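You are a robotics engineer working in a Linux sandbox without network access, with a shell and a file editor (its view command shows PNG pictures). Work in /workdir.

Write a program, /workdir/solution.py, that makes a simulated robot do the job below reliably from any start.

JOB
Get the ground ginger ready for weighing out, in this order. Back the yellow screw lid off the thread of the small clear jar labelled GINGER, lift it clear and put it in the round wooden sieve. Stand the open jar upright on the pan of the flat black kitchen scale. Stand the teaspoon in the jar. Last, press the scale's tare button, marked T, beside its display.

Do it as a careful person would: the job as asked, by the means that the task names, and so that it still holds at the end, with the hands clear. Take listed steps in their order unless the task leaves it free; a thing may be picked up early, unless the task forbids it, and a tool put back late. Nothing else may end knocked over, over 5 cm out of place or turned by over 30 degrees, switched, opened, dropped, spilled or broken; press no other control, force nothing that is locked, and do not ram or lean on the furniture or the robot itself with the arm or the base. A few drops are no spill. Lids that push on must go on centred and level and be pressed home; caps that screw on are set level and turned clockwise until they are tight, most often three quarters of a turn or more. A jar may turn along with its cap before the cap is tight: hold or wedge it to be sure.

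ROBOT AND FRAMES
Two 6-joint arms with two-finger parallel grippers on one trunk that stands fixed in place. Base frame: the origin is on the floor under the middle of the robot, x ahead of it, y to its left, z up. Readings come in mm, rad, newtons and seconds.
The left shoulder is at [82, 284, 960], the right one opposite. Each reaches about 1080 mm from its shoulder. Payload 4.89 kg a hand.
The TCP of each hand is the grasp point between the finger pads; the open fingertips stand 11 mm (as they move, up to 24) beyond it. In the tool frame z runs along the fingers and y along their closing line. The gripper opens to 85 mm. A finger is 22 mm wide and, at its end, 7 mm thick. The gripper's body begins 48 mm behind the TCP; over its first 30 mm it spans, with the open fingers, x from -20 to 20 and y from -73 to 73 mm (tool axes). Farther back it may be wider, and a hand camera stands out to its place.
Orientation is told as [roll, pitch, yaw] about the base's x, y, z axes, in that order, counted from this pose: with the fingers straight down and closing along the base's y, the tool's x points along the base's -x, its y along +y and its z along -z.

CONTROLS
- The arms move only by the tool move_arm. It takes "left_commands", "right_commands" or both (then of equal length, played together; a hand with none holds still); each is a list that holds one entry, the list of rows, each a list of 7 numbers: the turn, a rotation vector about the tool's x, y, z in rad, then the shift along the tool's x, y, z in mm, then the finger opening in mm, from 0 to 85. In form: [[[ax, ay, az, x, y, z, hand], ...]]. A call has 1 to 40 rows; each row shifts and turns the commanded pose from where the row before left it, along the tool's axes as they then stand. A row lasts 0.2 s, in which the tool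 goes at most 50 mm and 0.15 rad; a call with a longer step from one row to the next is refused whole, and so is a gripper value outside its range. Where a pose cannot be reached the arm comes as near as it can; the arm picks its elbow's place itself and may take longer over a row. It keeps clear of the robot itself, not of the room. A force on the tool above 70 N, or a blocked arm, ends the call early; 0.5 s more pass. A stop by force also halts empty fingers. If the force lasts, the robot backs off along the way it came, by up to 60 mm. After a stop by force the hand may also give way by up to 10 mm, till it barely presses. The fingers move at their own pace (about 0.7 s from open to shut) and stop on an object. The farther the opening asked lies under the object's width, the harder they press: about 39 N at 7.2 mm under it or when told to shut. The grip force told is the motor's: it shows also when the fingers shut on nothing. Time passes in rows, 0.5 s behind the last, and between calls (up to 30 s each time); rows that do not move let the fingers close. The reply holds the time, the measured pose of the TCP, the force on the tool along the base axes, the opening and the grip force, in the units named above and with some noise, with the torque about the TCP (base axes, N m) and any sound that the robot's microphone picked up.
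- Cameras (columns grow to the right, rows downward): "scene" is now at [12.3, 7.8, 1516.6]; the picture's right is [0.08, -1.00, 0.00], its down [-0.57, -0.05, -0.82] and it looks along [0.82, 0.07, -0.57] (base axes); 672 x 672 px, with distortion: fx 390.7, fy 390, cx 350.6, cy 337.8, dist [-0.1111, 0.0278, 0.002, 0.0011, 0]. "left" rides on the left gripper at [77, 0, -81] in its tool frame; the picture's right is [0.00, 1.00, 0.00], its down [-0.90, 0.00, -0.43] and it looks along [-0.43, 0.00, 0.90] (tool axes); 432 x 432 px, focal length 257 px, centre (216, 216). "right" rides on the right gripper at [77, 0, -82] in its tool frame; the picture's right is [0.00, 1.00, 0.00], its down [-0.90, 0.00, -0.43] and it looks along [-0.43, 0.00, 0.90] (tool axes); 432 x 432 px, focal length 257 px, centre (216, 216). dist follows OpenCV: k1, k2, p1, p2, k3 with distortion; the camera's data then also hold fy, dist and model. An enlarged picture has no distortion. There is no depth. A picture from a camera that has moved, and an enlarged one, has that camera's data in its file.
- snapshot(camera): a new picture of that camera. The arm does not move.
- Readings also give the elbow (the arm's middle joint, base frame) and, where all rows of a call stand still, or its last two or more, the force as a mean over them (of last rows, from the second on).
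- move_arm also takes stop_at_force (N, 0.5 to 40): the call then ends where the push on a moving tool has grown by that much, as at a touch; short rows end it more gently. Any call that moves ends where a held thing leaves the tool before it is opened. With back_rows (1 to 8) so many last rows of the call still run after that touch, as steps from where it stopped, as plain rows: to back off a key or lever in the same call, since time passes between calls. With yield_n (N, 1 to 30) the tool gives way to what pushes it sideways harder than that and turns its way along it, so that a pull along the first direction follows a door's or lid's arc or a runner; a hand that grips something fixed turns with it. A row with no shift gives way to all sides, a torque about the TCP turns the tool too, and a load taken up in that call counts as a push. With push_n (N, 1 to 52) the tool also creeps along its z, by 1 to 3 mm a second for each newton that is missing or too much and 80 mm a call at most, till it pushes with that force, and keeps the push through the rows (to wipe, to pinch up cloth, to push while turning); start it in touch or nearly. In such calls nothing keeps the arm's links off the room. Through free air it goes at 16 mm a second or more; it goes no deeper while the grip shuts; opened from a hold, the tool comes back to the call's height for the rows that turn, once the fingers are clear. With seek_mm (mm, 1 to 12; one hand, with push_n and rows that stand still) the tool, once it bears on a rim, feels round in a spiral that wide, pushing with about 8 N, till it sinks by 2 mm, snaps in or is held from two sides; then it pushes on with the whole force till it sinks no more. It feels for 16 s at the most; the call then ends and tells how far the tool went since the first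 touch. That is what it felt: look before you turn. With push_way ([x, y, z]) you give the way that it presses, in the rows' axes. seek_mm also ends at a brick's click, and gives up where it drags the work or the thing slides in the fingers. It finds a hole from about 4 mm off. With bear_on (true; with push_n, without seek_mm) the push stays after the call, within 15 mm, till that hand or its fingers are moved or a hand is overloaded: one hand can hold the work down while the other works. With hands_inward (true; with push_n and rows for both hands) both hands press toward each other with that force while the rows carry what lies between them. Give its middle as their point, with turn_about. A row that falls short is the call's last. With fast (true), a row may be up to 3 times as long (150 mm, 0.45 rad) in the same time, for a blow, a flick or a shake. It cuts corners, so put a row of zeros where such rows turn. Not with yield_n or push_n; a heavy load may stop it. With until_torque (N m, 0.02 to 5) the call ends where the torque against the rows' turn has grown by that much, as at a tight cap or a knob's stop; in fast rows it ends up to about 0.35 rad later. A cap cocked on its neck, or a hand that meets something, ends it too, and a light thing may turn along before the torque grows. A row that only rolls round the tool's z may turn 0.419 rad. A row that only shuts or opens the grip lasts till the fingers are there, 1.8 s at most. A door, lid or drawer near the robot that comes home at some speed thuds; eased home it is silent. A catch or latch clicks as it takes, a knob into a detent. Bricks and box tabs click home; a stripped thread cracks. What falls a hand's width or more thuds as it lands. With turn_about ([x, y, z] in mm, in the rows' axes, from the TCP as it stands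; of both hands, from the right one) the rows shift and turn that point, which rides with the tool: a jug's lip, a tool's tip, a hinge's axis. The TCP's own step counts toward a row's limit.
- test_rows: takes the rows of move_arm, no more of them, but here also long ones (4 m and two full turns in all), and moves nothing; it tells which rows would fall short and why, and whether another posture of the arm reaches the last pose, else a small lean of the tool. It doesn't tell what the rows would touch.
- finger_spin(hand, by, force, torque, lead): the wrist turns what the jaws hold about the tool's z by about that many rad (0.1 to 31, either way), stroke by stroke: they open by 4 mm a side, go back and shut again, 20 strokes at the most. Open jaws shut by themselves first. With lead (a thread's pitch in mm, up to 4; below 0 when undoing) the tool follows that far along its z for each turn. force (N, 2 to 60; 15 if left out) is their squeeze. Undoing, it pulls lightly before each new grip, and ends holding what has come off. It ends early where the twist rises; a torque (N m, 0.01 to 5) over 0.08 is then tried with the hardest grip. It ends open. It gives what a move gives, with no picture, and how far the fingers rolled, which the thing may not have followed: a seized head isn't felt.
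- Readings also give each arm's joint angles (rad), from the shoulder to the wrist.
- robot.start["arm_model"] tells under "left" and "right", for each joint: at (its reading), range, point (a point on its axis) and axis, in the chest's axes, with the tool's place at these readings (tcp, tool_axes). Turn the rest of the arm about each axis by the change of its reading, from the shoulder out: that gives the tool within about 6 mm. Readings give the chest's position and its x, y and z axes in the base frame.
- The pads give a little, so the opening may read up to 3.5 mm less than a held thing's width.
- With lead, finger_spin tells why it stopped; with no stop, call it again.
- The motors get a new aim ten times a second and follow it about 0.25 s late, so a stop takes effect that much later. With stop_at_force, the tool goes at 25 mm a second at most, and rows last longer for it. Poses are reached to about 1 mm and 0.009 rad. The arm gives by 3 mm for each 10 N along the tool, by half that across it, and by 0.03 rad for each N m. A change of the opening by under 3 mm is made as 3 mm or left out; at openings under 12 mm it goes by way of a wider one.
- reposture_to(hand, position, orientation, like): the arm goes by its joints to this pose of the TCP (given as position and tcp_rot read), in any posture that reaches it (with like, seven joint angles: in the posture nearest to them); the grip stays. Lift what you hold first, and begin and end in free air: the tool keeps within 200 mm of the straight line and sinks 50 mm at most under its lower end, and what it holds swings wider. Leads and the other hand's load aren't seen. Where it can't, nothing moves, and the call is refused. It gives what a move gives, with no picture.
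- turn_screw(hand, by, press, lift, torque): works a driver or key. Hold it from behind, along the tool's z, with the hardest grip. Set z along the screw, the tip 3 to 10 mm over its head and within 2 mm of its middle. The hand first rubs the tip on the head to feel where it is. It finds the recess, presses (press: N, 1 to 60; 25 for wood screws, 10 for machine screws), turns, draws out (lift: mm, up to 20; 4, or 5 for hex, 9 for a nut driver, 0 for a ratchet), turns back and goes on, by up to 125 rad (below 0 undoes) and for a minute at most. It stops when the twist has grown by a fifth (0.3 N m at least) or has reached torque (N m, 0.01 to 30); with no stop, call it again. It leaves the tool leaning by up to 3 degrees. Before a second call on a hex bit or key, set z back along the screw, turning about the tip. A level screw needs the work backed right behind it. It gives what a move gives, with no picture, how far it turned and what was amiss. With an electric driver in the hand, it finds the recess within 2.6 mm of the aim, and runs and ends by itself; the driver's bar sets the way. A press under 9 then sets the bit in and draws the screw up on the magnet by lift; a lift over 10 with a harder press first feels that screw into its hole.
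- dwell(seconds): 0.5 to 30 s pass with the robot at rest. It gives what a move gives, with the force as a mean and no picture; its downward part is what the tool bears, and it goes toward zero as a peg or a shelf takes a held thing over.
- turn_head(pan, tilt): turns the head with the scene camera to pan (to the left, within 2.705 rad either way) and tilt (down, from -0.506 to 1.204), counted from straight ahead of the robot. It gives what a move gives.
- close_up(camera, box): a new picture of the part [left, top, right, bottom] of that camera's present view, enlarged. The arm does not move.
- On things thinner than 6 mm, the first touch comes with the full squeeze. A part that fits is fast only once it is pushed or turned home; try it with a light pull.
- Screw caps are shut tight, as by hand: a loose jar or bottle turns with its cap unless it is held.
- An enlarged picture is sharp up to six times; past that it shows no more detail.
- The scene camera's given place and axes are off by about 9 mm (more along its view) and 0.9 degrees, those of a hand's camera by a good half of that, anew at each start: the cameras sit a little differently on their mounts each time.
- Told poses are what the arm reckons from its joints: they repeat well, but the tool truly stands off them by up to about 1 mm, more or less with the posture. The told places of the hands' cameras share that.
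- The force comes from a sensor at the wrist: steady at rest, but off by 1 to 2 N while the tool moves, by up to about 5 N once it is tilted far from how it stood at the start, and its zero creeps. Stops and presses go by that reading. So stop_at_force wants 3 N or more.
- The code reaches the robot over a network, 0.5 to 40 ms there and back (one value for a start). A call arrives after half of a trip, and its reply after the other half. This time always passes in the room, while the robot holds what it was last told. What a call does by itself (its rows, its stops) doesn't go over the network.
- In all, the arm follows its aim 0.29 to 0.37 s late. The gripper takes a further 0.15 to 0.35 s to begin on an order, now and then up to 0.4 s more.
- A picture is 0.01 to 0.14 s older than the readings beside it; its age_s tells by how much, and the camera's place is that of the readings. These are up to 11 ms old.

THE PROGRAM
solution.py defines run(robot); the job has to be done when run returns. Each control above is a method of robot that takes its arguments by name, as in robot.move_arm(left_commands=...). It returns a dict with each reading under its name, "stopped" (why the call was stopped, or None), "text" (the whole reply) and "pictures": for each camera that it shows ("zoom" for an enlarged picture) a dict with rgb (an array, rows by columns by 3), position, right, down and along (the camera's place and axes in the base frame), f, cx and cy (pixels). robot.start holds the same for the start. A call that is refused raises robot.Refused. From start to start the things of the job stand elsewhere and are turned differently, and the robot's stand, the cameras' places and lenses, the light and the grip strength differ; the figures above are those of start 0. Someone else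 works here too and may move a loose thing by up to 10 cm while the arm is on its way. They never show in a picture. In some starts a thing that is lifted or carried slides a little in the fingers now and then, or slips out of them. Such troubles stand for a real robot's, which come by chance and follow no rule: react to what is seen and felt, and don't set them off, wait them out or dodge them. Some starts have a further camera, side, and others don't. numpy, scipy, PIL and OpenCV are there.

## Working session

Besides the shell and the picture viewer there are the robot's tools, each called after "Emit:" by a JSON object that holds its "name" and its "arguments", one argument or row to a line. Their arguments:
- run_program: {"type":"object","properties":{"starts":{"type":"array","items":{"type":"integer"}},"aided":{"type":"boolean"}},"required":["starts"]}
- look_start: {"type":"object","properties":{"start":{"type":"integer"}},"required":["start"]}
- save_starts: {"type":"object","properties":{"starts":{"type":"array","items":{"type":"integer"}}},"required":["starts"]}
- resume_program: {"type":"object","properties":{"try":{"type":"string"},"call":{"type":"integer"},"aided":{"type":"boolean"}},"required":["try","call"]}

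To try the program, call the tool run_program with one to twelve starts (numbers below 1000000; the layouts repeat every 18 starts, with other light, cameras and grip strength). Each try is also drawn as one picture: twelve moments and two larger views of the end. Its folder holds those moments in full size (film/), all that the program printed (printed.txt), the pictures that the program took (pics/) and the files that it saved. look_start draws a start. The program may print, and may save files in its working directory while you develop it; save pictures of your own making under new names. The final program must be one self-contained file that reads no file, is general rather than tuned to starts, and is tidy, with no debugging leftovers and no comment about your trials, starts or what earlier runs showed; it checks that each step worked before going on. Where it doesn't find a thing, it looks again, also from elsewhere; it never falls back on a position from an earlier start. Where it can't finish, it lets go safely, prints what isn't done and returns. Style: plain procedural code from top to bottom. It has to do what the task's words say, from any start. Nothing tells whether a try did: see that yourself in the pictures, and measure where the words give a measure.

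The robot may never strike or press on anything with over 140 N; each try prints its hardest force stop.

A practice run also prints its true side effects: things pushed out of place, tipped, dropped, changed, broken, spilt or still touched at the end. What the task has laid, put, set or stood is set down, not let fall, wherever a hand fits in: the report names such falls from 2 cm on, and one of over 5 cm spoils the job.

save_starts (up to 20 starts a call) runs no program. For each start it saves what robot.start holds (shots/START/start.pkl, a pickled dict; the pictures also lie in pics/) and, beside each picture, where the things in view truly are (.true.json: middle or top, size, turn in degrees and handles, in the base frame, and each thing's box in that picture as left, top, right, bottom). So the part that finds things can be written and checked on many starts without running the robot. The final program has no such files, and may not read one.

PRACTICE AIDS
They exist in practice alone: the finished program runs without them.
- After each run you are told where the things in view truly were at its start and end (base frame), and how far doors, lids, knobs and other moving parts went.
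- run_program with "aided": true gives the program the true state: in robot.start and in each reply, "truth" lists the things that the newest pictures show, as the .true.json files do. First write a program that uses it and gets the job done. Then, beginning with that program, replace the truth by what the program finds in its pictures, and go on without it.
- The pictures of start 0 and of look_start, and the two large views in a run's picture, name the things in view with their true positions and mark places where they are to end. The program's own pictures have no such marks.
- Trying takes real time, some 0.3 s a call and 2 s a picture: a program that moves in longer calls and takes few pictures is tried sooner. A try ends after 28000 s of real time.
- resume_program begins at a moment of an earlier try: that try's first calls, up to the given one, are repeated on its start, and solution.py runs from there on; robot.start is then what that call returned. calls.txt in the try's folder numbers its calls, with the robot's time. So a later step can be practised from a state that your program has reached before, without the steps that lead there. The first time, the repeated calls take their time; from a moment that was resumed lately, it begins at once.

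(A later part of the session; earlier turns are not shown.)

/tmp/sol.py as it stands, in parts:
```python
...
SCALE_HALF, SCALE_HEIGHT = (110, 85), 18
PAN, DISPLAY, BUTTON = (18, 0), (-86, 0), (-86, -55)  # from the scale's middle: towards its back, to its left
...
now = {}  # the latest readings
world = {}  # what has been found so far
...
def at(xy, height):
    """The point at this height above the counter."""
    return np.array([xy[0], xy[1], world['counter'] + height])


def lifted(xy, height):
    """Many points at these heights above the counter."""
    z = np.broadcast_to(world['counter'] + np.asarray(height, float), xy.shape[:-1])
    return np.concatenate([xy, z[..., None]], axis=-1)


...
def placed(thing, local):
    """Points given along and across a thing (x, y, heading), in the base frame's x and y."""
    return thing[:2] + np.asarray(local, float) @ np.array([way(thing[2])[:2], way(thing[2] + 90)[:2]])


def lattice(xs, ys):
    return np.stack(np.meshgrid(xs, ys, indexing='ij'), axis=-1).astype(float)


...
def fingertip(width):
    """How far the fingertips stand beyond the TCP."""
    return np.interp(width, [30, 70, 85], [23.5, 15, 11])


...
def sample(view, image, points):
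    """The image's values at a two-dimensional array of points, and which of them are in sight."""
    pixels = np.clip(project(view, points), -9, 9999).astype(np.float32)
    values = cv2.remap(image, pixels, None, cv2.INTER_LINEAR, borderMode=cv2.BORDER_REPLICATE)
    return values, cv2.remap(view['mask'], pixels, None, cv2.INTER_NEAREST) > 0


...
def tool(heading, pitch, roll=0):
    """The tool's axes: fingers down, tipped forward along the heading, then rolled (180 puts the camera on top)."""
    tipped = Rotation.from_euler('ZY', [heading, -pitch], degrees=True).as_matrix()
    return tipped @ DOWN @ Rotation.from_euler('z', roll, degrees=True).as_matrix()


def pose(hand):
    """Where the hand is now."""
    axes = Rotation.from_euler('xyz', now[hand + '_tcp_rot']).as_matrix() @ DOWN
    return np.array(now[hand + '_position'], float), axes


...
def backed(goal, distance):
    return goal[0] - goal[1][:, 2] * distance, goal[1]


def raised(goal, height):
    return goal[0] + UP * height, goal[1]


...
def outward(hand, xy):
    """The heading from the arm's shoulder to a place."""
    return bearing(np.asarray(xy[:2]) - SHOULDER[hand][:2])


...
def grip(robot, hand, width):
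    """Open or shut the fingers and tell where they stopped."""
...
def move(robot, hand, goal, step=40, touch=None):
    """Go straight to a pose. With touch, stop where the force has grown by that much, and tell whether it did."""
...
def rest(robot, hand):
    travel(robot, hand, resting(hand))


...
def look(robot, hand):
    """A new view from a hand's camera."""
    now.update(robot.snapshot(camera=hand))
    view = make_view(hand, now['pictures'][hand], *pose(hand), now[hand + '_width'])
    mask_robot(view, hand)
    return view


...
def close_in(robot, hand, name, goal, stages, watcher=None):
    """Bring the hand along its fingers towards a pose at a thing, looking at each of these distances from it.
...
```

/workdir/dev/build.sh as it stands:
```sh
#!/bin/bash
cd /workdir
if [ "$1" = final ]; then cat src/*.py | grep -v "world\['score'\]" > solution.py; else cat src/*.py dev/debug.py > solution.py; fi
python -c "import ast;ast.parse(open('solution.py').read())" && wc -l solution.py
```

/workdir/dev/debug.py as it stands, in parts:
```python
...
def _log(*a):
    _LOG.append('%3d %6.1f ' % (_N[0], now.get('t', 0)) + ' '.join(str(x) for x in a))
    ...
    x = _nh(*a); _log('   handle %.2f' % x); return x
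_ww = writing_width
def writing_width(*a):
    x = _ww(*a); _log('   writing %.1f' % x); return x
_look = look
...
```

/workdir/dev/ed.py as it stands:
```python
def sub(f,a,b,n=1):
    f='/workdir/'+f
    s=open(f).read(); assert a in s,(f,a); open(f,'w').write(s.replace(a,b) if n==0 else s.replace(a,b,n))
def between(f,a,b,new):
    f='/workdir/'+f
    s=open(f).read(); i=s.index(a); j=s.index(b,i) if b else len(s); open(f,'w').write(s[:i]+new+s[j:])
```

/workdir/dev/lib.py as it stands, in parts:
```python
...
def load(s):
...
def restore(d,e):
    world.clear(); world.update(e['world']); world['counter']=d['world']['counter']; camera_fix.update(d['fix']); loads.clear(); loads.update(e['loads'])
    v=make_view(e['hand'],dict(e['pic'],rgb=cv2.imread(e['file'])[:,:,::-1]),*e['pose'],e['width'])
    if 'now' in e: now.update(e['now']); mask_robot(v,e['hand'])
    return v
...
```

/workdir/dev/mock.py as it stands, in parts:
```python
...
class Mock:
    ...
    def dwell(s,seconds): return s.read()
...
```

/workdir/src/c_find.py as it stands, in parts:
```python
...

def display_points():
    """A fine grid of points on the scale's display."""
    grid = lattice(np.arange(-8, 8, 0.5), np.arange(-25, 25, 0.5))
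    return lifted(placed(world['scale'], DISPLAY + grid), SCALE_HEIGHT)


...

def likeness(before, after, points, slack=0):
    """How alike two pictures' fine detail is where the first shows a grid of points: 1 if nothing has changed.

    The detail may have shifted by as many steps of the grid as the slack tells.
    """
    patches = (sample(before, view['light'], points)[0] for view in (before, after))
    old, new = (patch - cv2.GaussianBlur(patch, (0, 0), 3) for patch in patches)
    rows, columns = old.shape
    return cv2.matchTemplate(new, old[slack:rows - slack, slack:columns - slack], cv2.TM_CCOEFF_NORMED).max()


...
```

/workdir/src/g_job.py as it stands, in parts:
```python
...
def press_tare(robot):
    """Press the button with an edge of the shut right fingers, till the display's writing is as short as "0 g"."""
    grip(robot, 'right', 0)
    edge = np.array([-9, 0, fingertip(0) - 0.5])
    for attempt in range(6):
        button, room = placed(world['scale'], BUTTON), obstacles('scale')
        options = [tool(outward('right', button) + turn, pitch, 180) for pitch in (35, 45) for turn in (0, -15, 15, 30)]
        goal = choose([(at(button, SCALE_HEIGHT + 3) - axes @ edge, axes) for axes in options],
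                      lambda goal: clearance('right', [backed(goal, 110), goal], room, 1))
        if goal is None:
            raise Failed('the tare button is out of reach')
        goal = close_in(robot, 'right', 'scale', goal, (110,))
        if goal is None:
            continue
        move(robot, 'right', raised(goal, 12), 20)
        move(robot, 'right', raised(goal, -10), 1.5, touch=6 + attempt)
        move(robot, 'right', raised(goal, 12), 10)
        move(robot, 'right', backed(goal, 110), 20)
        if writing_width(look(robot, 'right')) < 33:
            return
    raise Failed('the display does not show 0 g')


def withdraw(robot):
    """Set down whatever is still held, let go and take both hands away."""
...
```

View /workdir/dev/t.png

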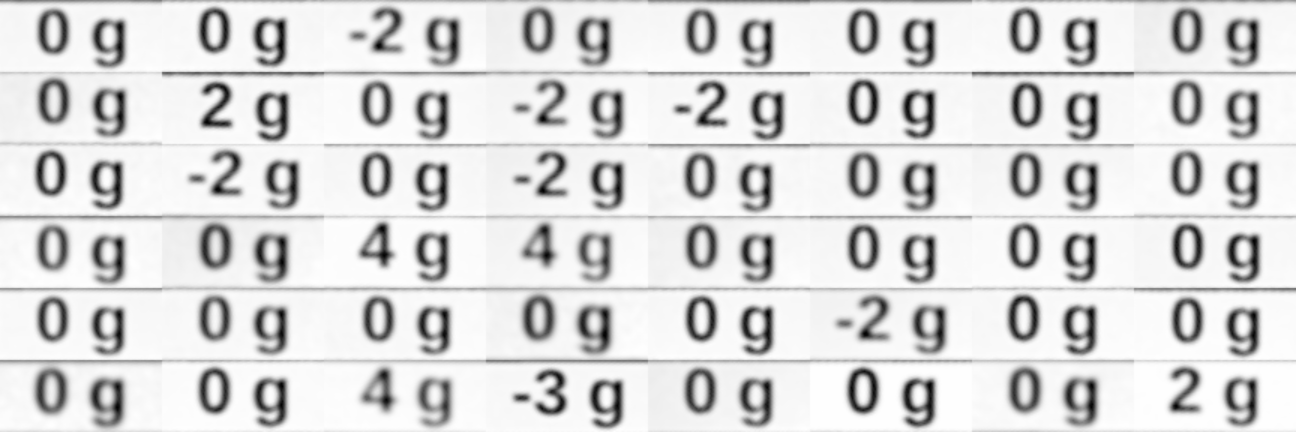

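```bash
cd /workdir; python - <<'E'
import pickle,cv2,numpy as np
P=pickle.load(open('dev/disp.pkl','rb'))
Z=[p for p in P if p[1]]; B=[p for p in P if not p[1]]
bad=[2,9,11,12,17,19,26,27,37,42,43,47]
n=lambda a:np.clip((a-a.min())/(a.max()-a.min())*255,0,255).astype(np.uint8)[::-1,::-1]
ims=[]
for i in bad+[0,1,3,4,5,6]:
    run=Z[i][0]; f=cv2.imread(f'runs/{run}/film.png')[600:1000,760:1160]
    a=cv2.resize(f[170:270,100:220],(240,200),interpolation=cv2.INTER_CUBIC)
    top=np.hstack([cv2.resize(n(B[i][2]),(120,54)),cv2.resize(n(Z[i][2]),(120,54))])
    a=np.vstack([np.dstack([top]*3),a]); cv2.putText(a,run,(2,70),0,0.45,(0,255,255),1); ims.append(a)
cv2.imwrite('dev/t.png',np.vstack([np.hstack(ims[i:i+6]) for i in (0,6,12)]))
E
```

```text
(no output)
```

View /workdir/dev/t.png

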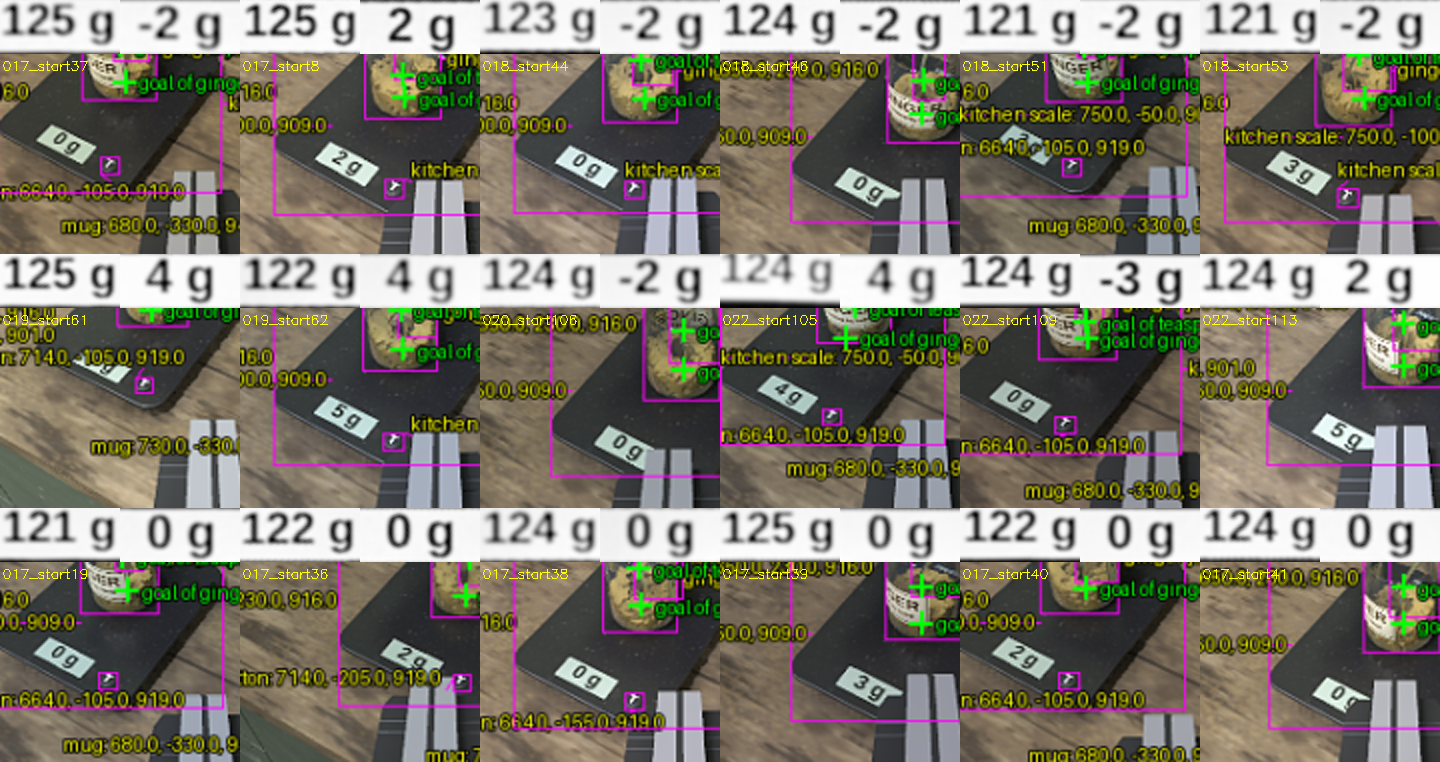

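```bash
cd /workdir; grep -n "look_at_scale\|stand_spoon\|press_tare\|likeness\|handle" runs/022_start113/debug.txt | cut -c1-110 | head -20; cat > solution.py <<'E'
import numpy as np, cv2
def run(robot):
    ims=[]
    for i in range(24):
        r=robot.close_up(camera='right', box=[130,150,290,310])
        ims.append(cv2.resize(np.ascontiguousarray(r['pictures']['zoom']['rgb']),(200,200)))
        robot.dwell(seconds=1.0 if i<12 else 4.0)
    cv2.imwrite('watch.png',np.vstack([np.hstack(ims[i:i+8]) for i in (0,8,16)])[...,::-1])
E
python - <<'E'
import pickle
d=pickle.load(open('/workdir/runs/022_start113/views.pkl','rb'))
print([(e['n'],e['where'][:24]) for e in d['views'] if e['hand']=='right'][-6:])
E
tail -1 runs/022_start113/calls.txt
```

```text
134:121  202.9    likeness 0.97
136:123  205.3    likeness 0.96
168:150  258.2    likeness 0.97
174:155  271.5    handle 0.93
175:155  271.5    likeness -0.02
176:156  271.5 R send<grip<press_tare [ 520.6 -289.5 1201.1] F [ 1.  -1.9 -0.5] w 0.0 
179:159  275.4 R send<move<press_tare [ 657.5 -206.2  957.1] F [ 0.6 -1.3 -0.1] w 0.0 
180:160  278.0 R send<move<press_tare [ 658.3 -206.3  944.6] F [ 0.8 -1.4  2.1] w 0.0 stopped in row 13 (right
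181:161  281.0 R send<move<press_tare [ 657.6 -205.3  956.5] F [ 0.4 -1.3 -0.6] w 0.0 
182:162  282.1 R send<move<press_tare [ 598.6 -227.6 1035.6] F [ 0.6 -1.4 -0.4] w 0.0 
[(123, 'carry_jar_to_pan<stand_j'), (135, 'look_at_scale<stand_spoo'), (150, 'lower_spoon_into_jar<sta'), (155, 'look_at_scale<stand_spoo'), (158, 'close_in<press_tare'), (163, 'press_tare')]
166 285.9 s move_arm
```

Emit:
{"name": "resume_program", "arguments": {
  "try": "022_start113",
  "call": 135
}}

```text
start 113: the program ran to its end; ended at 299 s after 48 calls; force stops 0; side effects: none; picture: runs/024_start113/film.png
truly, at the start (base frame, mm): ginger jar middle [832.0, 81.0, 950.0], turned -123.0 degrees; screw lid of the ginger jar middle [832.0, 81.0, 996.0], turned -123.0 degrees; drum sieve middle [930.0, 230.0, 931.0], turned 0.0 degrees; kitchen scale pan top [768.0, -150.0, 918.0], turned -90.0 degrees; teaspoon middle [617.0, 27.0, 907.0], turned 121.0 degrees; kitchen scale tare button middle [664.0, -205.0, 919.0], slid to -0.0 (shut 0.0, open 2.0); sponge middle [650.0, 230.0, 916.0]
truly, at the end (base frame, mm): ginger jar middle [768.0, -150.0, 968.0], turned -137.0 degrees; screw lid of the ginger jar middle [931.0, 231.0, 923.0], turned 104.0 degrees; drum sieve middle [930.0, 230.0, 931.0], turned 0.0 degrees; kitchen scale pan top [768.0, -150.0, 918.0], turned -90.0 degrees; teaspoon middle [617.0, 27.0, 907.0], turned 121.0 degrees; kitchen scale tare button middle [664.0, -205.0, 919.0], slid to -0.0 (shut 0.0, open 2.0); kitchen scale middle [750.0, -150.0, 909.0], turned -90.0 degrees; mug middle [680.0, -430.0, 947.0], turned -160.0 degrees; flour scoop middle [1020.0, -210.0, 921.0], turned 88.0 degrees; funnel middle [1020.0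, 30.0, 962.0], turned 20.0 degrees; turmeric jar middle [1040.0, -110.0, 1460.0], turned -95.0 degrees; galangal jar middle [1040.0, -215.0, 1460.0], turned -92.0 degrees; sponge middle [650.0, 230.0, 916.0]
truly, parts that move: kitchen scale tare button slides from 0 (shut) to 2 (open) mm: -0 at the start, -0 to -0 on the way, -0 at the end; desk fan vanes turns from 0 (shut) to 180 (open) degrees: 0 at the start, 0 to 0 on the way, 0 at the end; lid of the ink pad turns from 0 (shut) to 180 (open) degrees: 180 at the start, 180 to 180 on the way, 180 at the end; desk fan speed dial turns from 0 (shut) to 120 (open) degrees: 0 at the start, 0 to 0 on the way, 0 at the end; top drawer slides from 0 (shut) to 455 (open) mm: 0 at the start, 0 to 0 on the way, 0 at the end; second drawer slides from 0 (shut) to 455 (open) mm: 0 at the start, 0 to 0 on the way, 0 at the end
```

Emit:
{"name": "resume_program", "arguments": {
  "try": "022_start113",
  "call": 155
}}

```text
start 113: the program ran to its end; ended at 339 s after 48 calls; force stops 0; side effects: none; picture: runs/025_start113/film.png
truly, at the start (base frame, mm): ginger jar middle [832.0, 81.0, 950.0], turned -123.0 degrees; screw lid of the ginger jar middle [832.0, 81.0, 996.0], turned -123.0 degrees; drum sieve middle [930.0, 230.0, 931.0], turned 0.0 degrees; kitchen scale pan top [768.0, -150.0, 918.0], turned -90.0 degrees; teaspoon middle [617.0, 27.0, 907.0], turned 121.0 degrees; kitchen scale tare button middle [664.0, -205.0, 919.0], slid to -0.0 (shut 0.0, open 2.0); sponge middle [650.0, 230.0, 916.0]
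truly, at the end (base frame, mm): ginger jar middle [768.0, -150.0, 968.0], turned -137.0 degrees; screw lid of the ginger jar middle [931.0, 231.0, 923.0], turned 104.0 degrees; drum sieve middle [930.0, 230.0, 931.0], turned 0.0 degrees; kitchen scale pan top [768.0, -150.0, 918.0], turned -90.0 degrees; teaspoon middle [779.0, -161.0, 996.0], turned 139.0 degrees; kitchen scale tare button middle [664.0, -205.0, 919.0], slid to -0.0 (shut 0.0, open 2.0); kitchen scale middle [750.0, -150.0, 909.0], turned -90.0 degrees; mug middle [680.0, -430.0, 947.0], turned -160.0 degrees; sponge middle [650.0, 230.0, 916.0]; funnel middle [1020.0, 30.0, 962.0], turned 20.0 degrees; flour scoop middle [1020.0, -210.0, 921.0], turned 88.0 degrees
truly, parts that move: kitchen scale tare button slides from 0 (shut) to 2 (open) mm: -0 at the start, -0 to -0 on the way, -0 at the end; desk fan vanes turns from 0 (shut) to 180 (open) degrees: 0 at the start, 0 to 0 on the way, 0 at the end; left cupboard door turns from 0 (shut) to 108 (open) degrees: 0 at the start, 0 to 0 on the way, 0 at the end; top drawer slides from 0 (shut) to 455 (open) mm: 0 at the start, 0 to 0 on the way, 0 at the end
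```

```bash
cd /workdir; cp dev/final_a.py solution.py; python - <<'E'
import cv2,numpy as np
a=[cv2.imread(f'runs/{r}_start113/watch.png') for r in ('024','025')]
cv2.imwrite('dev/t.png',cv2.resize(np.vstack(a),None,fx=0.8,fy=0.8,interpolation=cv2.INTER_AREA))
E
```

```text
(no output)
```

View /workdir/dev/t.png

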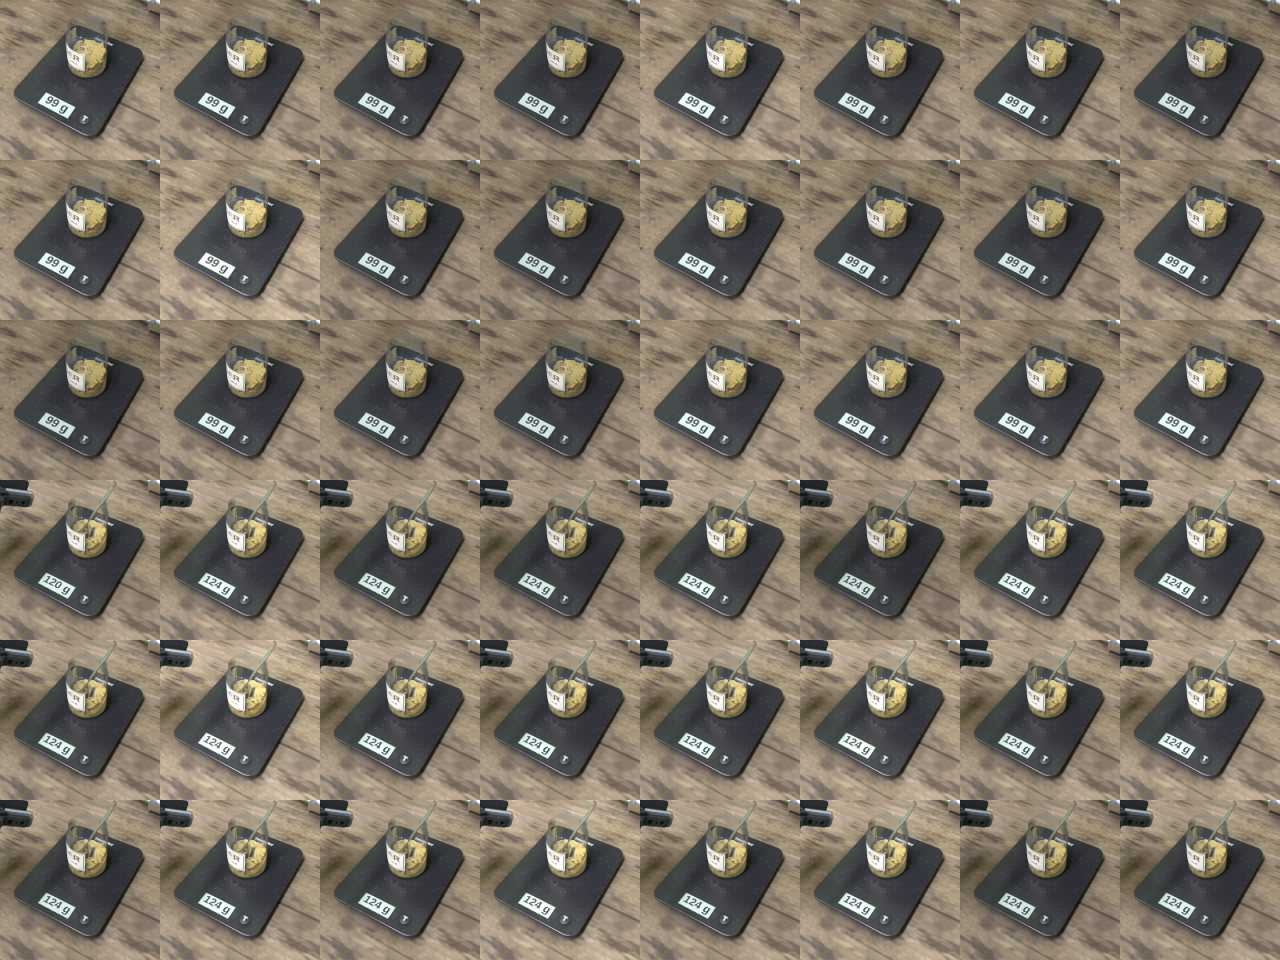

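```bash
cd /workdir; cat dev/resume.py | head -20; cat > dev/exp1.py <<'E'

def press_tare(robot):
    ims=[]
    def shot(tag):
        v=look(robot,'right'); grid=lattice(np.arange(-12,12,0.5),np.arange(-27,27,0.5))
        a=sample(v,v['light'],lifted(placed(world['scale'],DISPLAY+grid),SCALE_HEIGHT))[0]
        a=np.clip((a-a.min())/(a.max()-a.min())*255,0,255).astype(np.uint8)[::-1,::-1]
        a=np.vstack([a,np.full((18,a.shape[1]),255,np.uint8)]).copy(); cv2.putText(a,'%s %.0f'%(tag,now['t']),(1,62),0,0.4,0,1); ims.append(a)
    grip(robot,'right',0)
    edge=np.array([-9,0,fingertip(0)-0.5]); button=placed(world['scale'],BUTTON); axes=tool(outward('right',button),35,180)
    goal=(at(button,SCALE_HEIGHT+3)-axes@edge,axes)
    goal=close_in(robot,'right','scale',goal,(110,))
    for i in range(6):
        move(robot,'right',backed(goal,110-10*(i%2==0)),5); shot('move')
    for i in range(4):
        now.update(robot.dwell(seconds=1.0)); shot('dwell')
    for i in range(6):
        move(robot,'right',backed(goal,110-10*(i%2==0)),5); shot('move')
    for i in range(4):
        move(robot,'left',raised(pose('left'),20*(-1)**i),5); shot('left')
    for k in range(5):
        move(robot,'right',raised(goal,12),20)
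        move(robot,'right',raised(goal,-10),1.5,touch=6)
        move(robot,'right',raised(goal,12),10)
        move(robot,'right',backed(goal,110),20); shot('PRESS')
        for s in (0.5,1,2):
            now.update(robot.dwell(seconds=s)); shot('dwell')
    cv2.imwrite('watch.png',np.vstack([np.hstack(ims[i:i+10]) for i in range(0,40,10)]))
E
```

```text
import sys,pickle,base64,zlib,subprocess,numpy as np
run,call,*skip=sys.argv[1:]
subprocess.run('dev/build.sh')
d=pickle.load(open(f'runs/{run}/views.pkl','rb')); e=[v for v in d['views'] if v['n']<=int(call)][-1]
d=dict(views=[{k:e[k] for k in('n','world','loads')}],fix=d['fix'],world=d['world'])
blob=base64.b64encode(zlib.compress(pickle.dumps(d)))
s=open('solution.py').read().replace('#RESUME#',f"import base64, zlib\nRESUME = ({run!r}, {call}, {skip!r}, _pk.loads(zlib.decompress(base64.b64decode({blob!r}))))")
open('solution.py','w').write(s)
```

```bash
cd /workdir; python dev/resume.py 022_start113 155 unscrew_lid lay_lid_in_sieve stand_jar_on_scale stand_spoon_in_jar; cat dev/exp1.py >> solution.py
```

```text
1454 solution.py
```

Emit:
{"name": "resume_program", "arguments": {
  "try": "022_start113",
  "call": 155
}}

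```text
start 113: the program ran to its end; ended at 371 s after 100 calls; force stops 0; side effects: none; picture: runs/026_start113/film.png
truly, at the start (base frame, mm): ginger jar middle [832.0, 81.0, 950.0], turned -123.0 degrees; screw lid of the ginger jar middle [832.0, 81.0, 996.0], turned -123.0 degrees; drum sieve middle [930.0, 230.0, 931.0], turned 0.0 degrees; kitchen scale pan top [768.0, -150.0, 918.0], turned -90.0 degrees; teaspoon middle [617.0, 27.0, 907.0], turned 121.0 degrees; kitchen scale tare button middle [664.0, -205.0, 919.0], slid to -0.0 (shut 0.0, open 2.0); sponge middle [650.0, 230.0, 916.0]
truly, at the end (base frame, mm): ginger jar middle [768.0, -150.0, 968.0], turned -137.0 degrees; screw lid of the ginger jar middle [931.0, 231.0, 923.0], turned 104.0 degrees; drum sieve middle [930.0, 230.0, 931.0], turned 0.0 degrees; kitchen scale pan top [768.0, -150.0, 918.0], turned -90.0 degrees; teaspoon middle [775.0, -157.0, 987.0], turned 140.0 degrees; kitchen scale tare button middle [664.0, -205.0, 919.0], slid to -0.0 (shut 0.0, open 2.0); batch card middle [650.0, 420.0, 901.0], turned -88.0 degrees; sponge middle [650.0, 230.0, 916.0]; mug middle [680.0, -430.0, 947.0], turned -160.0 degrees; rubber stamp middle [820.0, 370.0, 939.0], turned -80.0 degrees; ink pad middle [634.0, 610.0, 906.0], turned 0.0 degrees; kitchen scale middle [750.0, -150.0, 909.0], turned -90.0 degrees; desk fan vanes middle [915.0, 563.0, 1165.0], turned to 0.0 degrees (shut 0.0, open 180.0); lid of the ink pad middle [706.0, 610.0, 905.0], turned to 180.0 degrees (shut 0.0, open 180.0)
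truly, parts that move: kitchen scale tare button slides from 0 (shut) to 2 (open) mm: -0 at the start, -0 to 1.7 on the way, -0 at the end; left cupboard door turns from 0 (shut) to 108 (open) degrees: 0 at the start, 0 to 0 on the way, 0 at the end; desk fan vanes turns from 0 (shut) to 180 (open) degrees: 0 at the start, 0 to 0 on the way, 0 at the end; lid of the ink pad turns from 0 (shut) to 180 (open) degrees: 180 at the start, 180 to 180 on the way, 180 at the end
Done: find the things.
Done: unscrew the lid.
Done: put the lid in the sieve.
Done: stand the jar on the scale.
Done: stand the spoon in the jar.
Done: press the tare button.
```

View /workdir/runs/026_start113/watch.png

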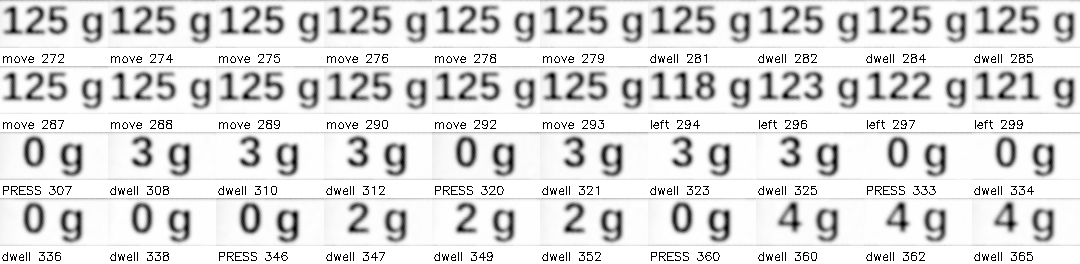

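```bash
cd /workdir; python - <<'E'
s=open('dev/exp1.py').read()
s=s[:s.index("    for i in range(6):")].replace("    grip(robot,'right',0)\n","    grip(robot,'right',0); rest(robot,'left')\n")+'''    def dw(t): now.update(robot.dwell(seconds=t))
    def read(tag):
        move(robot,'right',raised(goal,12),10); move(robot,'right',backed(goal,110),20); dw(1); shot(tag)
    for k in range(8):
        move(robot,'right',raised(goal,12),20)
        move(robot,'right',raised(goal,-10),1.5,touch=6); z=pose('right')[0][2]-goal[0][2]
        _log('stop',z); dw(1.5); read('hold')
    for k in range(8):
        move(robot,'right',raised(goal,12),20); move(robot,'right',raised(goal,z+3),5); dw(1.5)
        move(robot,'right',raised(goal,z-2.5),10); read('quick')
    for k in range(8):
        move(robot,'right',raised(goal,12),20); move(robot,'right',raised(goal,z+3),5); dw(1.5)
        move(robot,'right',raised(goal,z-2.5),10); dw(1.5); read('q+hold')
    cv2.imwrite('watch.png',np.vstack([np.hstack(ims[i:i+8]) for i in range(0,24,8)]))
'''
open('dev/exp2.py','w').write(s)
E
python dev/resume.py 022_start113 155 unscrew_lid lay_lid_in_sieve stand_jar_on_scale stand_spoon_in_jar; cat dev/exp2.py >> solution.py
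```

```text
1454 solution.py
```

Emit:
{"name": "resume_program", "arguments": {
  "try": "022_start113",
  "call": 155
}}

```text
start 113: the program ran to its end; ended at 555 s after 197 calls; force stops 0; side effects: none; picture: runs/027_start113/film.png
truly, at the start (base frame, mm): ginger jar middle [832.0, 81.0, 950.0], turned -123.0 degrees; screw lid of the ginger jar middle [832.0, 81.0, 996.0], turned -123.0 degrees; drum sieve middle [930.0, 230.0, 931.0], turned 0.0 degrees; kitchen scale pan top [768.0, -150.0, 918.0], turned -90.0 degrees; teaspoon middle [617.0, 27.0, 907.0], turned 121.0 degrees; kitchen scale tare button middle [664.0, -205.0, 919.0], slid to -0.0 (shut 0.0, open 2.0); sponge middle [650.0, 230.0, 916.0]
truly, at the end (base frame, mm): ginger jar middle [768.0, -150.0, 968.0], turned -137.0 degrees; screw lid of the ginger jar middle [931.0, 231.0, 923.0], turned 104.0 degrees; drum sieve middle [930.0, 230.0, 931.0], turned 0.0 degrees; kitchen scale pan top [768.0, -150.0, 918.0], turned -90.0 degrees; teaspoon middle [773.0, -155.0, 985.0], turned 138.0 degrees; kitchen scale tare button middle [664.0, -205.0, 919.0], slid to -0.0 (shut 0.0, open 2.0); batch card middle [650.0, 420.0, 901.0], turned -88.0 degrees; sponge middle [650.0, 230.0, 916.0]; mug middle [680.0, -430.0, 947.0], turned -160.0 degrees; rubber stamp middle [820.0, 370.0, 939.0], turned -80.0 degrees; ink pad middle [634.0, 610.0, 906.0], turned 0.0 degrees; kitchen scale middle [750.0, -150.0, 909.0], turned -90.0 degrees; desk fan vanes middle [915.0, 563.0, 1165.0], turned to 0.0 degrees (shut 0.0, open 180.0); lid of the ink pad middle [706.0, 610.0, 905.0], turned to 180.0 degrees (shut 0.0, open 180.0)
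truly, parts that move: kitchen scale tare button slides from 0 (shut) to 2 (open) mm: -0 at the start, -0 to 2 on the way, -0 at the end; desk fan vanes turns from 0 (shut) to 180 (open) degrees: 0 at the start, 0 to 0 on the way, 0 at the end; left cupboard door turns from 0 (shut) to 108 (open) degrees: 0 at the start, 0 to 0 on the way, 0 at the end; lid of the ink pad turns from 0 (shut) to 180 (open) degrees: 180 at the start, 180 to 180 on the way, 180 at the end
Done: find the things.
Done: unscrew the lid.
Done: put the lid in the sieve.
Done: stand the jar on the scale.
Done: stand the spoon in the jar.
Done: press the tare button.
```

View /workdir/runs/027_start113/watch.png

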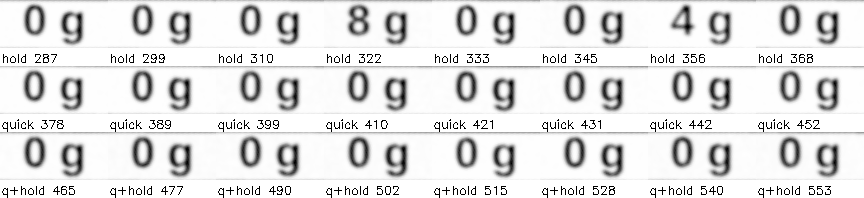

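```bash
cd /workdir; sed -n '7,13p' runs/027_start113/debug.txt | cut -c1-330; tail -12 runs/027_start113/debug.txt | cut -c1-130
```

```text
  6  277.6 R send<move<press_tare [ 657.7 -205.4  944.6] F [ 0.7 -1.1  2.5] w 0.0 stopped in row 13 (right hand): the force on the tool changed by as much as was asked; the commanded pose now  heard: click
  6  280.6 stop -0.7695484425353243
  7  280.6 R dw<press_tare [ 657.7 -205.4  944.6] F [ 1.2 -1.1  2.2] w 0.0 
  8  282.6 R send<move<read [ 658.3 -205.4  956.4] F [ 0.5 -1.3 -0.6] w 0.0 
  9  283.7 R send<move<read [ 598.7 -227.4 1035.4] F [ 0.4 -1.4 -0.5] w 0.0 
 10  285.6 R dw<read<press_tare [ 598.7 -227.3 1035.3] F [ 0.3 -1.3 -0.4] w 0.0 
 12  287.1 R send<move<press_tare [ 658.6 -205.2  957.2] F [ 0.7 -1.6 -0.2] w 0.0 
185  536.9 R send<move<read [ 599.1 -226.3 1035.9] F [ 0.7 -1.6 -0.1] w 0.0 
186  538.8 R dw<read<press_tare [ 599.1 -226.2 1035.9] F [ 0.7 -1.4 -0.8] w 0.0 
188  540.3 R send<move<press_tare [ 658.1 -205.7  957.4] F [ 0.  -1.4 -0.2] w 0.0 
189  542.2 R send<move<press_tare [ 657.7 -204.9  946.8] F [ 0.4 -1.3 -0.1] w 0.0 
190  543.4 R dw<press_tare [ 657.6 -204.9  946.8] F [ 0.5 -1.4 -0.1] w 0.0 
191  545.4 R send<move<press_tare [ 657.8 -205.4  944. ] F [0.6 0.  3.2] w 0.0  heard: click
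192  546.3 R dw<press_tare [ 657.8 -205.4  944. ] F [0.5 0.1 3.5] w 0.0 
193  548.3 R send<move<read [ 658.2 -205.4  955.3] F [ 0.3 -1.4 -0.6] w 0.0 
194  549.4 R send<move<read [ 598.2 -226.8 1035.7] F [ 0.4 -1.3 -0.6] w 0.0 
195  551.3 R dw<read<press_tare [ 598.2 -226.7 1035.7] F [ 0.6 -1.3 -0.7] w 0.0 
196  552.8    choose free_route<travel<rest  n 11 last 13 max 13
197  552.8 R send<move<travel [ 520.4 -289.9 1200.7] F [ 1.1 -1.8 -0.9] w 0.0 
```

```bash
cd /workdir; cp dev/final_a.py solution.py; cat > dev/t25.py <<'E'
import sys; sys.path.insert(0,'dev')
exec(open('dev/lib.py').read())
P=pickle.load(open('dev/disp.pkl','rb'))
Z=[p[2] for p in P if p[1]]; bad=[2,9,11,12,17,19,26,27,37,42,43,47]
items=[(z,'0' if i not in bad else 'x') for i,z in enumerate(Z)]+[(p[2],'W') for p in P if not p[1]]
def more(run,labels):
    d=pickle.load(open(f'runs/{run}/views.pkl','rb')); n=len(d['views'])
    fs=sorted(f for f in glob.glob(f'runs/{run}/pics/*right.png'))[-n:]
    for e,f,l in zip(d['views'][1:],fs[1:],labels):
        e['file']=f; v=restore(d,e); grid=lattice(np.arange(-12,12,0.5),np.arange(-27,27,0.5))
        items.append((sample(v,v['light'],lifted(placed(world['scale'],DISPLAY+grid),SCALE_HEIGHT))[0],l))
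more('026_start113','W'*20+'03330333000002220444'); more('027_start113','00080040'+'0'*16)
import collections
for w in (0.4,0.5,0.6):
  for blur in (0,1.2):
    R=collections.defaultdict(list)
    for light,l in items:
        if blur: light=cv2.GaussianBlur(light,(0,0),blur)
        light=np.exp(light); lo,hi=np.percentile(light,[4,80]); ink=light<lo+(hi-lo)*w
        hollow=ndimage.binary_fill_holes(ink)&~ink
        h=max([s[0].stop-s[0].start for s in ndimage.find_objects(ndimage.label(hollow)[0])],default=0)/2
        R[l].append(h)
    print(w,blur,{l:(min(r),max(r)) for l,r in R.items()})
E
OMP_NUM_THREADS=1 python dev/t25.py; grep -h "press_tare.*stopped" runs/019_*/debug.txt runs/022_*/debug.txt | sed 's/.*press_tare \[//' | awk '{print $3}' | tr -d ']' | sort -n | tr '\n' ' '
```

```text
0.4 0 {'0': (10.0, 11.0), 'x': (7.5, 8.0), 'W': (0.0, 7.5), '3': (8.0, 8.5), '2': (7.5, 7.5), '4': (7.5, 8.0), '8': (7.5, 7.5)}
0.4 1.2 {'0': (9.0, 10.5), 'x': (7.0, 8.0), 'W': (0.0, 7.5), '3': (7.5, 8.0), '2': (7.5, 7.5), '4': (7.5, 7.5), '8': (7.5, 7.5)}
0.5 0 {'0': (9.0, 10.5), 'x': (7.0, 7.5), 'W': (0.0, 7.5), '3': (7.0, 7.5), '2': (7.5, 7.5), '4': (7.5, 7.5), '8': (7.5, 7.5)}
0.5 1.2 {'0': (8.5, 10.0), 'x': (6.5, 7.0), 'W': (0.0, 7.0), '3': (6.5, 7.0), '2': (6.5, 6.5), '4': (6.5, 7.5), '8': (6.5, 6.5)}
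0.6 0 {'0': (9.0, 10.0), 'x': (6.5, 7.0), 'W': (5.5, 7.0), '3': (6.5, 7.0), '2': (6.5, 6.5), '4': (6.5, 7.0), '8': (6.5, 6.5)}
0.6 1.2 {'0': (8.0, 9.5), 'x': (6.0, 6.5), 'W': (5.0, 7.5), '3': (6.0, 6.5), '2': (6.0, 6.5), '4': (6.5, 6.5), '8': (6.5, 6.5)}
943.8 944.2 944.3 944.3 944.4 944.4 944.5 944.5 944.5 944.6 944.6 944.6 944.7 944.7 944.7 944.8 945.1 945.1 
```

```bash
cd /workdir; python - <<'E'
exec(open('dev/ed.py').read())
s=open('src/c_find.py').read()
a=s.index('def display_points'); b=s.index('def likeness')
s=s[:a]+'''def display_points(half_height=8):
    """A grid of points on the scale's display, two to the mm."""
    grid = lattice(np.arange(-half_height, half_height, 0.5), np.arange(-25, 25, 0.5))
    return lifted(placed(world['scale'], DISPLAY + grid), SCALE_HEIGHT)


def shows_zero(view):
    """Whether the display reads "0 g": the writing is short, and the figure in its left half has one tall hole."""
    light, ok = sample(view, view['light'], display_points(12))
    ink = np.exp(light) < np.percentile(np.exp(light), [4, 80]).mean()
    written = np.flatnonzero(ink[8:-8].mean(axis=0) > 0.15)
    holes = (ndimage.binary_fill_holes(ink) & ~ink)[:, 50:]
    return ok.all() and ndimage.binary_erosion(holes, np.ones((13, 1))).any() and np.ptp(written) < 66


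'''+s[b:]
open('src/c_find.py','w').write(s)
sub('dev/debug.py','''_ww = writing_width
def writing_width(*a):
    x = _ww(*a); _log('   writing %.1f' % x); return x''','''_ww = shows_zero
def shows_zero(*a):
    x = _ww(*a); _log('   zero %s' % x); return x''')
s=open('dev/exp2.py').read()
s=s[:s.index("    for k in range(8):")].replace("'%s %.0f'%(tag,now['t'])","'%s %s'%(tag,shows_zero(v))")+'''    for k in range(8):
        move(robot,'right',raised(goal,12),20); move(robot,'right',raised(goal,4),5); dw(1.5)
        move(robot,'right',raised(goal,-5),touch=8); read('guard')
        move(robot,'right',raised(goal,12),20); move(robot,'right',raised(goal,4),5); dw(1.5)
        move(robot,'right',raised(goal,-4)); read('plain')
        move(robot,'right',raised(goal,12),20)
        move(robot,'right',raised(goal,-10),1.5,touch=6); read('slow')
    cv2.imwrite('watch.png',np.vstack([np.hstack(ims[i::3]) for i in range(3)]))
'''
open('dev/exp3.py','w').write(s)
s=open('dev/t25.py').read()
s=s[:s.index('import collections')]+'''import collections
for blur in (0,1.2,1.8):
    R=collections.Counter()
    for light,l in items:
        light=light[:,4:-4]
        if blur: light=cv2.GaussianBlur(light,(0,0),blur)
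        sample=lambda *a:(light,np.ones(3,bool)); world['scale']=np.zeros(3)
        R[l,bool(shows_zero(dict(light=0)))]+=1
    print(blur,dict(R))
'''
open('dev/t25.py','w').write(s)
E
OMP_NUM_THREADS=1 python dev/t25.py; python dev/resume.py 022_start113 155 unscrew_lid lay_lid_in_sieve stand_jar_on_scale stand_spoon_in_jar; cat dev/exp3.py >> solution.py
```

```text
0 {('0', True): 66, ('x', False): 12, ('W', False): 68, ('3', False): 6, ('2', False): 3, ('4', False): 4, ('8', False): 1}
1.2 {('0', True): 66, ('x', False): 12, ('W', False): 68, ('3', False): 6, ('2', False): 3, ('4', False): 4, ('8', False): 1}
1.8 {('0', True): 66, ('x', False): 12, ('W', False): 68, ('3', False): 6, ('2', False): 3, ('4', False): 4, ('8', False): 1}
1456 solution.py
```

Emit:
{"name": "resume_program", "arguments": {
  "try": "022_start113",
  "call": 155
}}

```text
start 113: the program ran to its end; ended at 525 s after 181 calls; force stops 0; side effects: none; picture: runs/028_start113/film.png
truly, at the start (base frame, mm): ginger jar middle [832.0, 81.0, 950.0], turned -123.0 degrees; screw lid of the ginger jar middle [832.0, 81.0, 996.0], turned -123.0 degrees; drum sieve middle [930.0, 230.0, 931.0], turned 0.0 degrees; kitchen scale pan top [768.0, -150.0, 918.0], turned -90.0 degrees; teaspoon middle [617.0, 27.0, 907.0], turned 121.0 degrees; kitchen scale tare button middle [664.0, -205.0, 919.0], slid to -0.0 (shut 0.0, open 2.0); sponge middle [650.0, 230.0, 916.0]
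truly, at the end (base frame, mm): ginger jar middle [768.0, -150.0, 968.0], turned -137.0 degrees; screw lid of the ginger jar middle [931.0, 231.0, 923.0], turned 104.0 degrees; drum sieve middle [930.0, 230.0, 931.0], turned 0.0 degrees; kitchen scale pan top [768.0, -150.0, 918.0], turned -90.0 degrees; teaspoon middle [774.0, -155.0, 985.0], turned 140.0 degrees; kitchen scale tare button middle [664.0, -205.0, 919.0], slid to -0.0 (shut 0.0, open 2.0); batch card middle [650.0, 420.0, 901.0], turned -88.0 degrees; sponge middle [650.0, 230.0, 916.0]; mug middle [680.0, -430.0, 947.0], turned -160.0 degrees; rubber stamp middle [820.0, 370.0, 939.0], turned -80.0 degrees; ink pad middle [634.0, 610.0, 906.0], turned 0.0 degrees; kitchen scale middle [750.0, -150.0, 909.0], turned -90.0 degrees; desk fan vanes middle [915.0, 563.0, 1165.0], turned to 0.0 degrees (shut 0.0, open 180.0); lid of the ink pad middle [706.0, 610.0, 905.0], turned to 180.0 degrees (shut 0.0, open 180.0)
truly, parts that move: kitchen scale tare button slides from 0 (shut) to 2 (open) mm: -0 at the start, -0 to 2 on the way, -0 at the end; desk fan vanes turns from 0 (shut) to 180 (open) degrees: 0 at the start, 0 to 0 on the way, 0 at the end; left cupboard door turns from 0 (shut) to 108 (open) degrees: 0 at the start, 0 to 0 on the way, 0 at the end; lid of the ink pad turns from 0 (shut) to 180 (open) degrees: 180 at the start, 180 to 180 on the way, 180 at the end
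Done: find the things.
Done: unscrew the lid.
Done: put the lid in the sieve.
Done: stand the jar on the scale.
Done: stand the spoon in the jar.
Done: press the tare button.
```

View /workdir/runs/028_start113/watch.png

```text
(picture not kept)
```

```bash
cd /workdir; grep -c click runs/028_start113/debug.txt; grep click runs/028_start113/debug.txt | cut -c1-100 | head -6
```

```text
24
  8  280.9 R send<move<press_tare [ 658.5 -205.4  944.5] F [ 0.9 -1.1  2.2] w 0.0 stopped in row 1 (
 16  291.8 R send<move<press_tare [ 658.4 -205.3  944.1] F [ 0.7 -3.1  6.1] w 0.0  heard: click
 22  299.2 R send<move<press_tare [ 657.3 -205.2  944.6] F [ 1.7 -1.1  2.2] w 0.0 stopped in row 14 
 30  312.0 R send<move<press_tare [ 658.5 -205.1  944.7] F [ 0.8 -1.3  2.2] w 0.0 stopped in row 1 (
 38  322.9 R send<move<press_tare [ 658.  -205.3  944.1] F [1.7 0.3 6.9] w 0.0  heard: click
 44  330.3 R send<move<press_tare [ 657.8 -205.   944.7] F [ 0.7 -1.3  2.4] w 0.0 stopped in row 13 
```

```bash
cd /workdir; python - <<'E'
exec(open('dev/ed.py').read())
sub('src/g_job.py','''    """Press the button with an edge of the shut right fingers, till the display's writing is as short as "0 g"."""
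''','''    """Press the button with an edge of the shut right fingers, till the display has settled at "0 g"."""
''')
sub('src/g_job.py','''    for attempt in range(6):
        button''','''    for attempt in range(10):
        button''')
sub('src/g_job.py','''        move(robot, 'right', raised(goal, 12), 20)
        move(robot, 'right', raised(goal, -10), 1.5, touch=6 + attempt)
        move(robot, 'right', raised(goal, 12), 10)
        move(robot, 'right', backed(goal, 110), 20)
        if writing_width(look(robot, 'right')) < 33:
            return
''','''        move(robot, 'right', raised(goal, 12), 20)
        move(robot, 'right', raised(goal, 4), 5, touch=6)
        now.update(robot.dwell(seconds=1.5))  # the weight has to be steady when it is taken
        move(robot, 'right', raised(goal, -5 - attempt / 2), touch=8)
        move(robot, 'right', raised(goal, 12), 10)
        move(robot, 'right', backed(goal, 110), 20)
        now.update(robot.dwell(seconds=1.5))
        if shows_zero(look(robot, 'right')):
            return
''')
E
sed -n '/^def press_tare/,/^def withdraw/p' src/g_job.py; grep -n "writing" src/*.py dev/brief.py dev/mock*.py; grep -n "dwell" dev/mock*.py; awk 'length>120 {print FILENAME": "FNR": "length}' src/*.py; dev/build.sh
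```

```text
def press_tare(robot):
    """Press the button with an edge of the shut right fingers, till the display has settled at "0 g"."""
    grip(robot, 'right', 0)
    edge = np.array([-9, 0, fingertip(0) - 0.5])
    for attempt in range(10):
        button, room = placed(world['scale'], BUTTON), obstacles('scale')
        options = [tool(outward('right', button) + turn, pitch, 180) for pitch in (35, 45) for turn in (0, -15, 15, 30)]
        goal = choose([(at(button, SCALE_HEIGHT + 3) - axes @ edge, axes) for axes in options],
                      lambda goal: clearance('right', [backed(goal, 110), goal], room, 1))
        if goal is None:
            raise Failed('the tare button is out of reach')
        goal = close_in(robot, 'right', 'scale', goal, (110,))
        if goal is None:
            continue
        move(robot, 'right', raised(goal, 12), 20)
        move(robot, 'right', raised(goal, 4), 5, touch=6)
        now.update(robot.dwell(seconds=1.5))  # the weight has to be steady when it is taken
        move(robot, 'right', raised(goal, -5 - attempt / 2), touch=8)
        move(robot, 'right', raised(goal, 12), 10)
        move(robot, 'right', backed(goal, 110), 20)
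        now.update(robot.dwell(seconds=1.5))
        if shows_zero(look(robot, 'right')):
            return
    raise Failed('the display does not show 0 g')


def withdraw(robot):
src/c_find.py:234:    """Whether the display reads "0 g": the writing is short, and the figure in its left half has one tall hole."""
dev/brief.py:21:        elif w[2]=='writing': out.append('W'+w[3])
dev/mock.py:94:def writing_width(v): return 28
dev/mock.py:79:    def dwell(s,seconds): return s.read()
1459 solution.py
```

```bash
cd /workdir; python - <<'E'
exec(open('dev/ed.py').read())
sub('src/c_find.py','''    holes = (ndimage.binary_fill_holes(ink) & ~ink)[:, 50:]
    return ok.all() and ndimage.binary_erosion(holes, np.ones((13, 1))).any() and np.ptp(written) < 66
''','''    if not ok.all() or len(written) == 0 or np.ptp(written) > 65:
        return False
    holes = ndimage.binary_fill_holes(ink) & ~ink
    return ndimage.binary_erosion(holes[:, 50:], np.ones((13, 1))).any()
''')
sub('dev/brief.py',"elif w[2]=='writing': out.append('W'+w[3])","elif w[2]=='zero': out.append('Z'+w[3][0])")
sub('dev/mock.py',"def writing_width(v): return 28","def shows_zero(v): return True")
E
OMP_NUM_THREADS=1 python dev/t25.py | head -1; dev/build.sh
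```

```text
0 {('0', True): 66, ('x', False): 12, ('W', False): 68, ('3', False): 6, ('2', False): 3, ('4', False): 4, ('8', False): 1}
1461 solution.py
```

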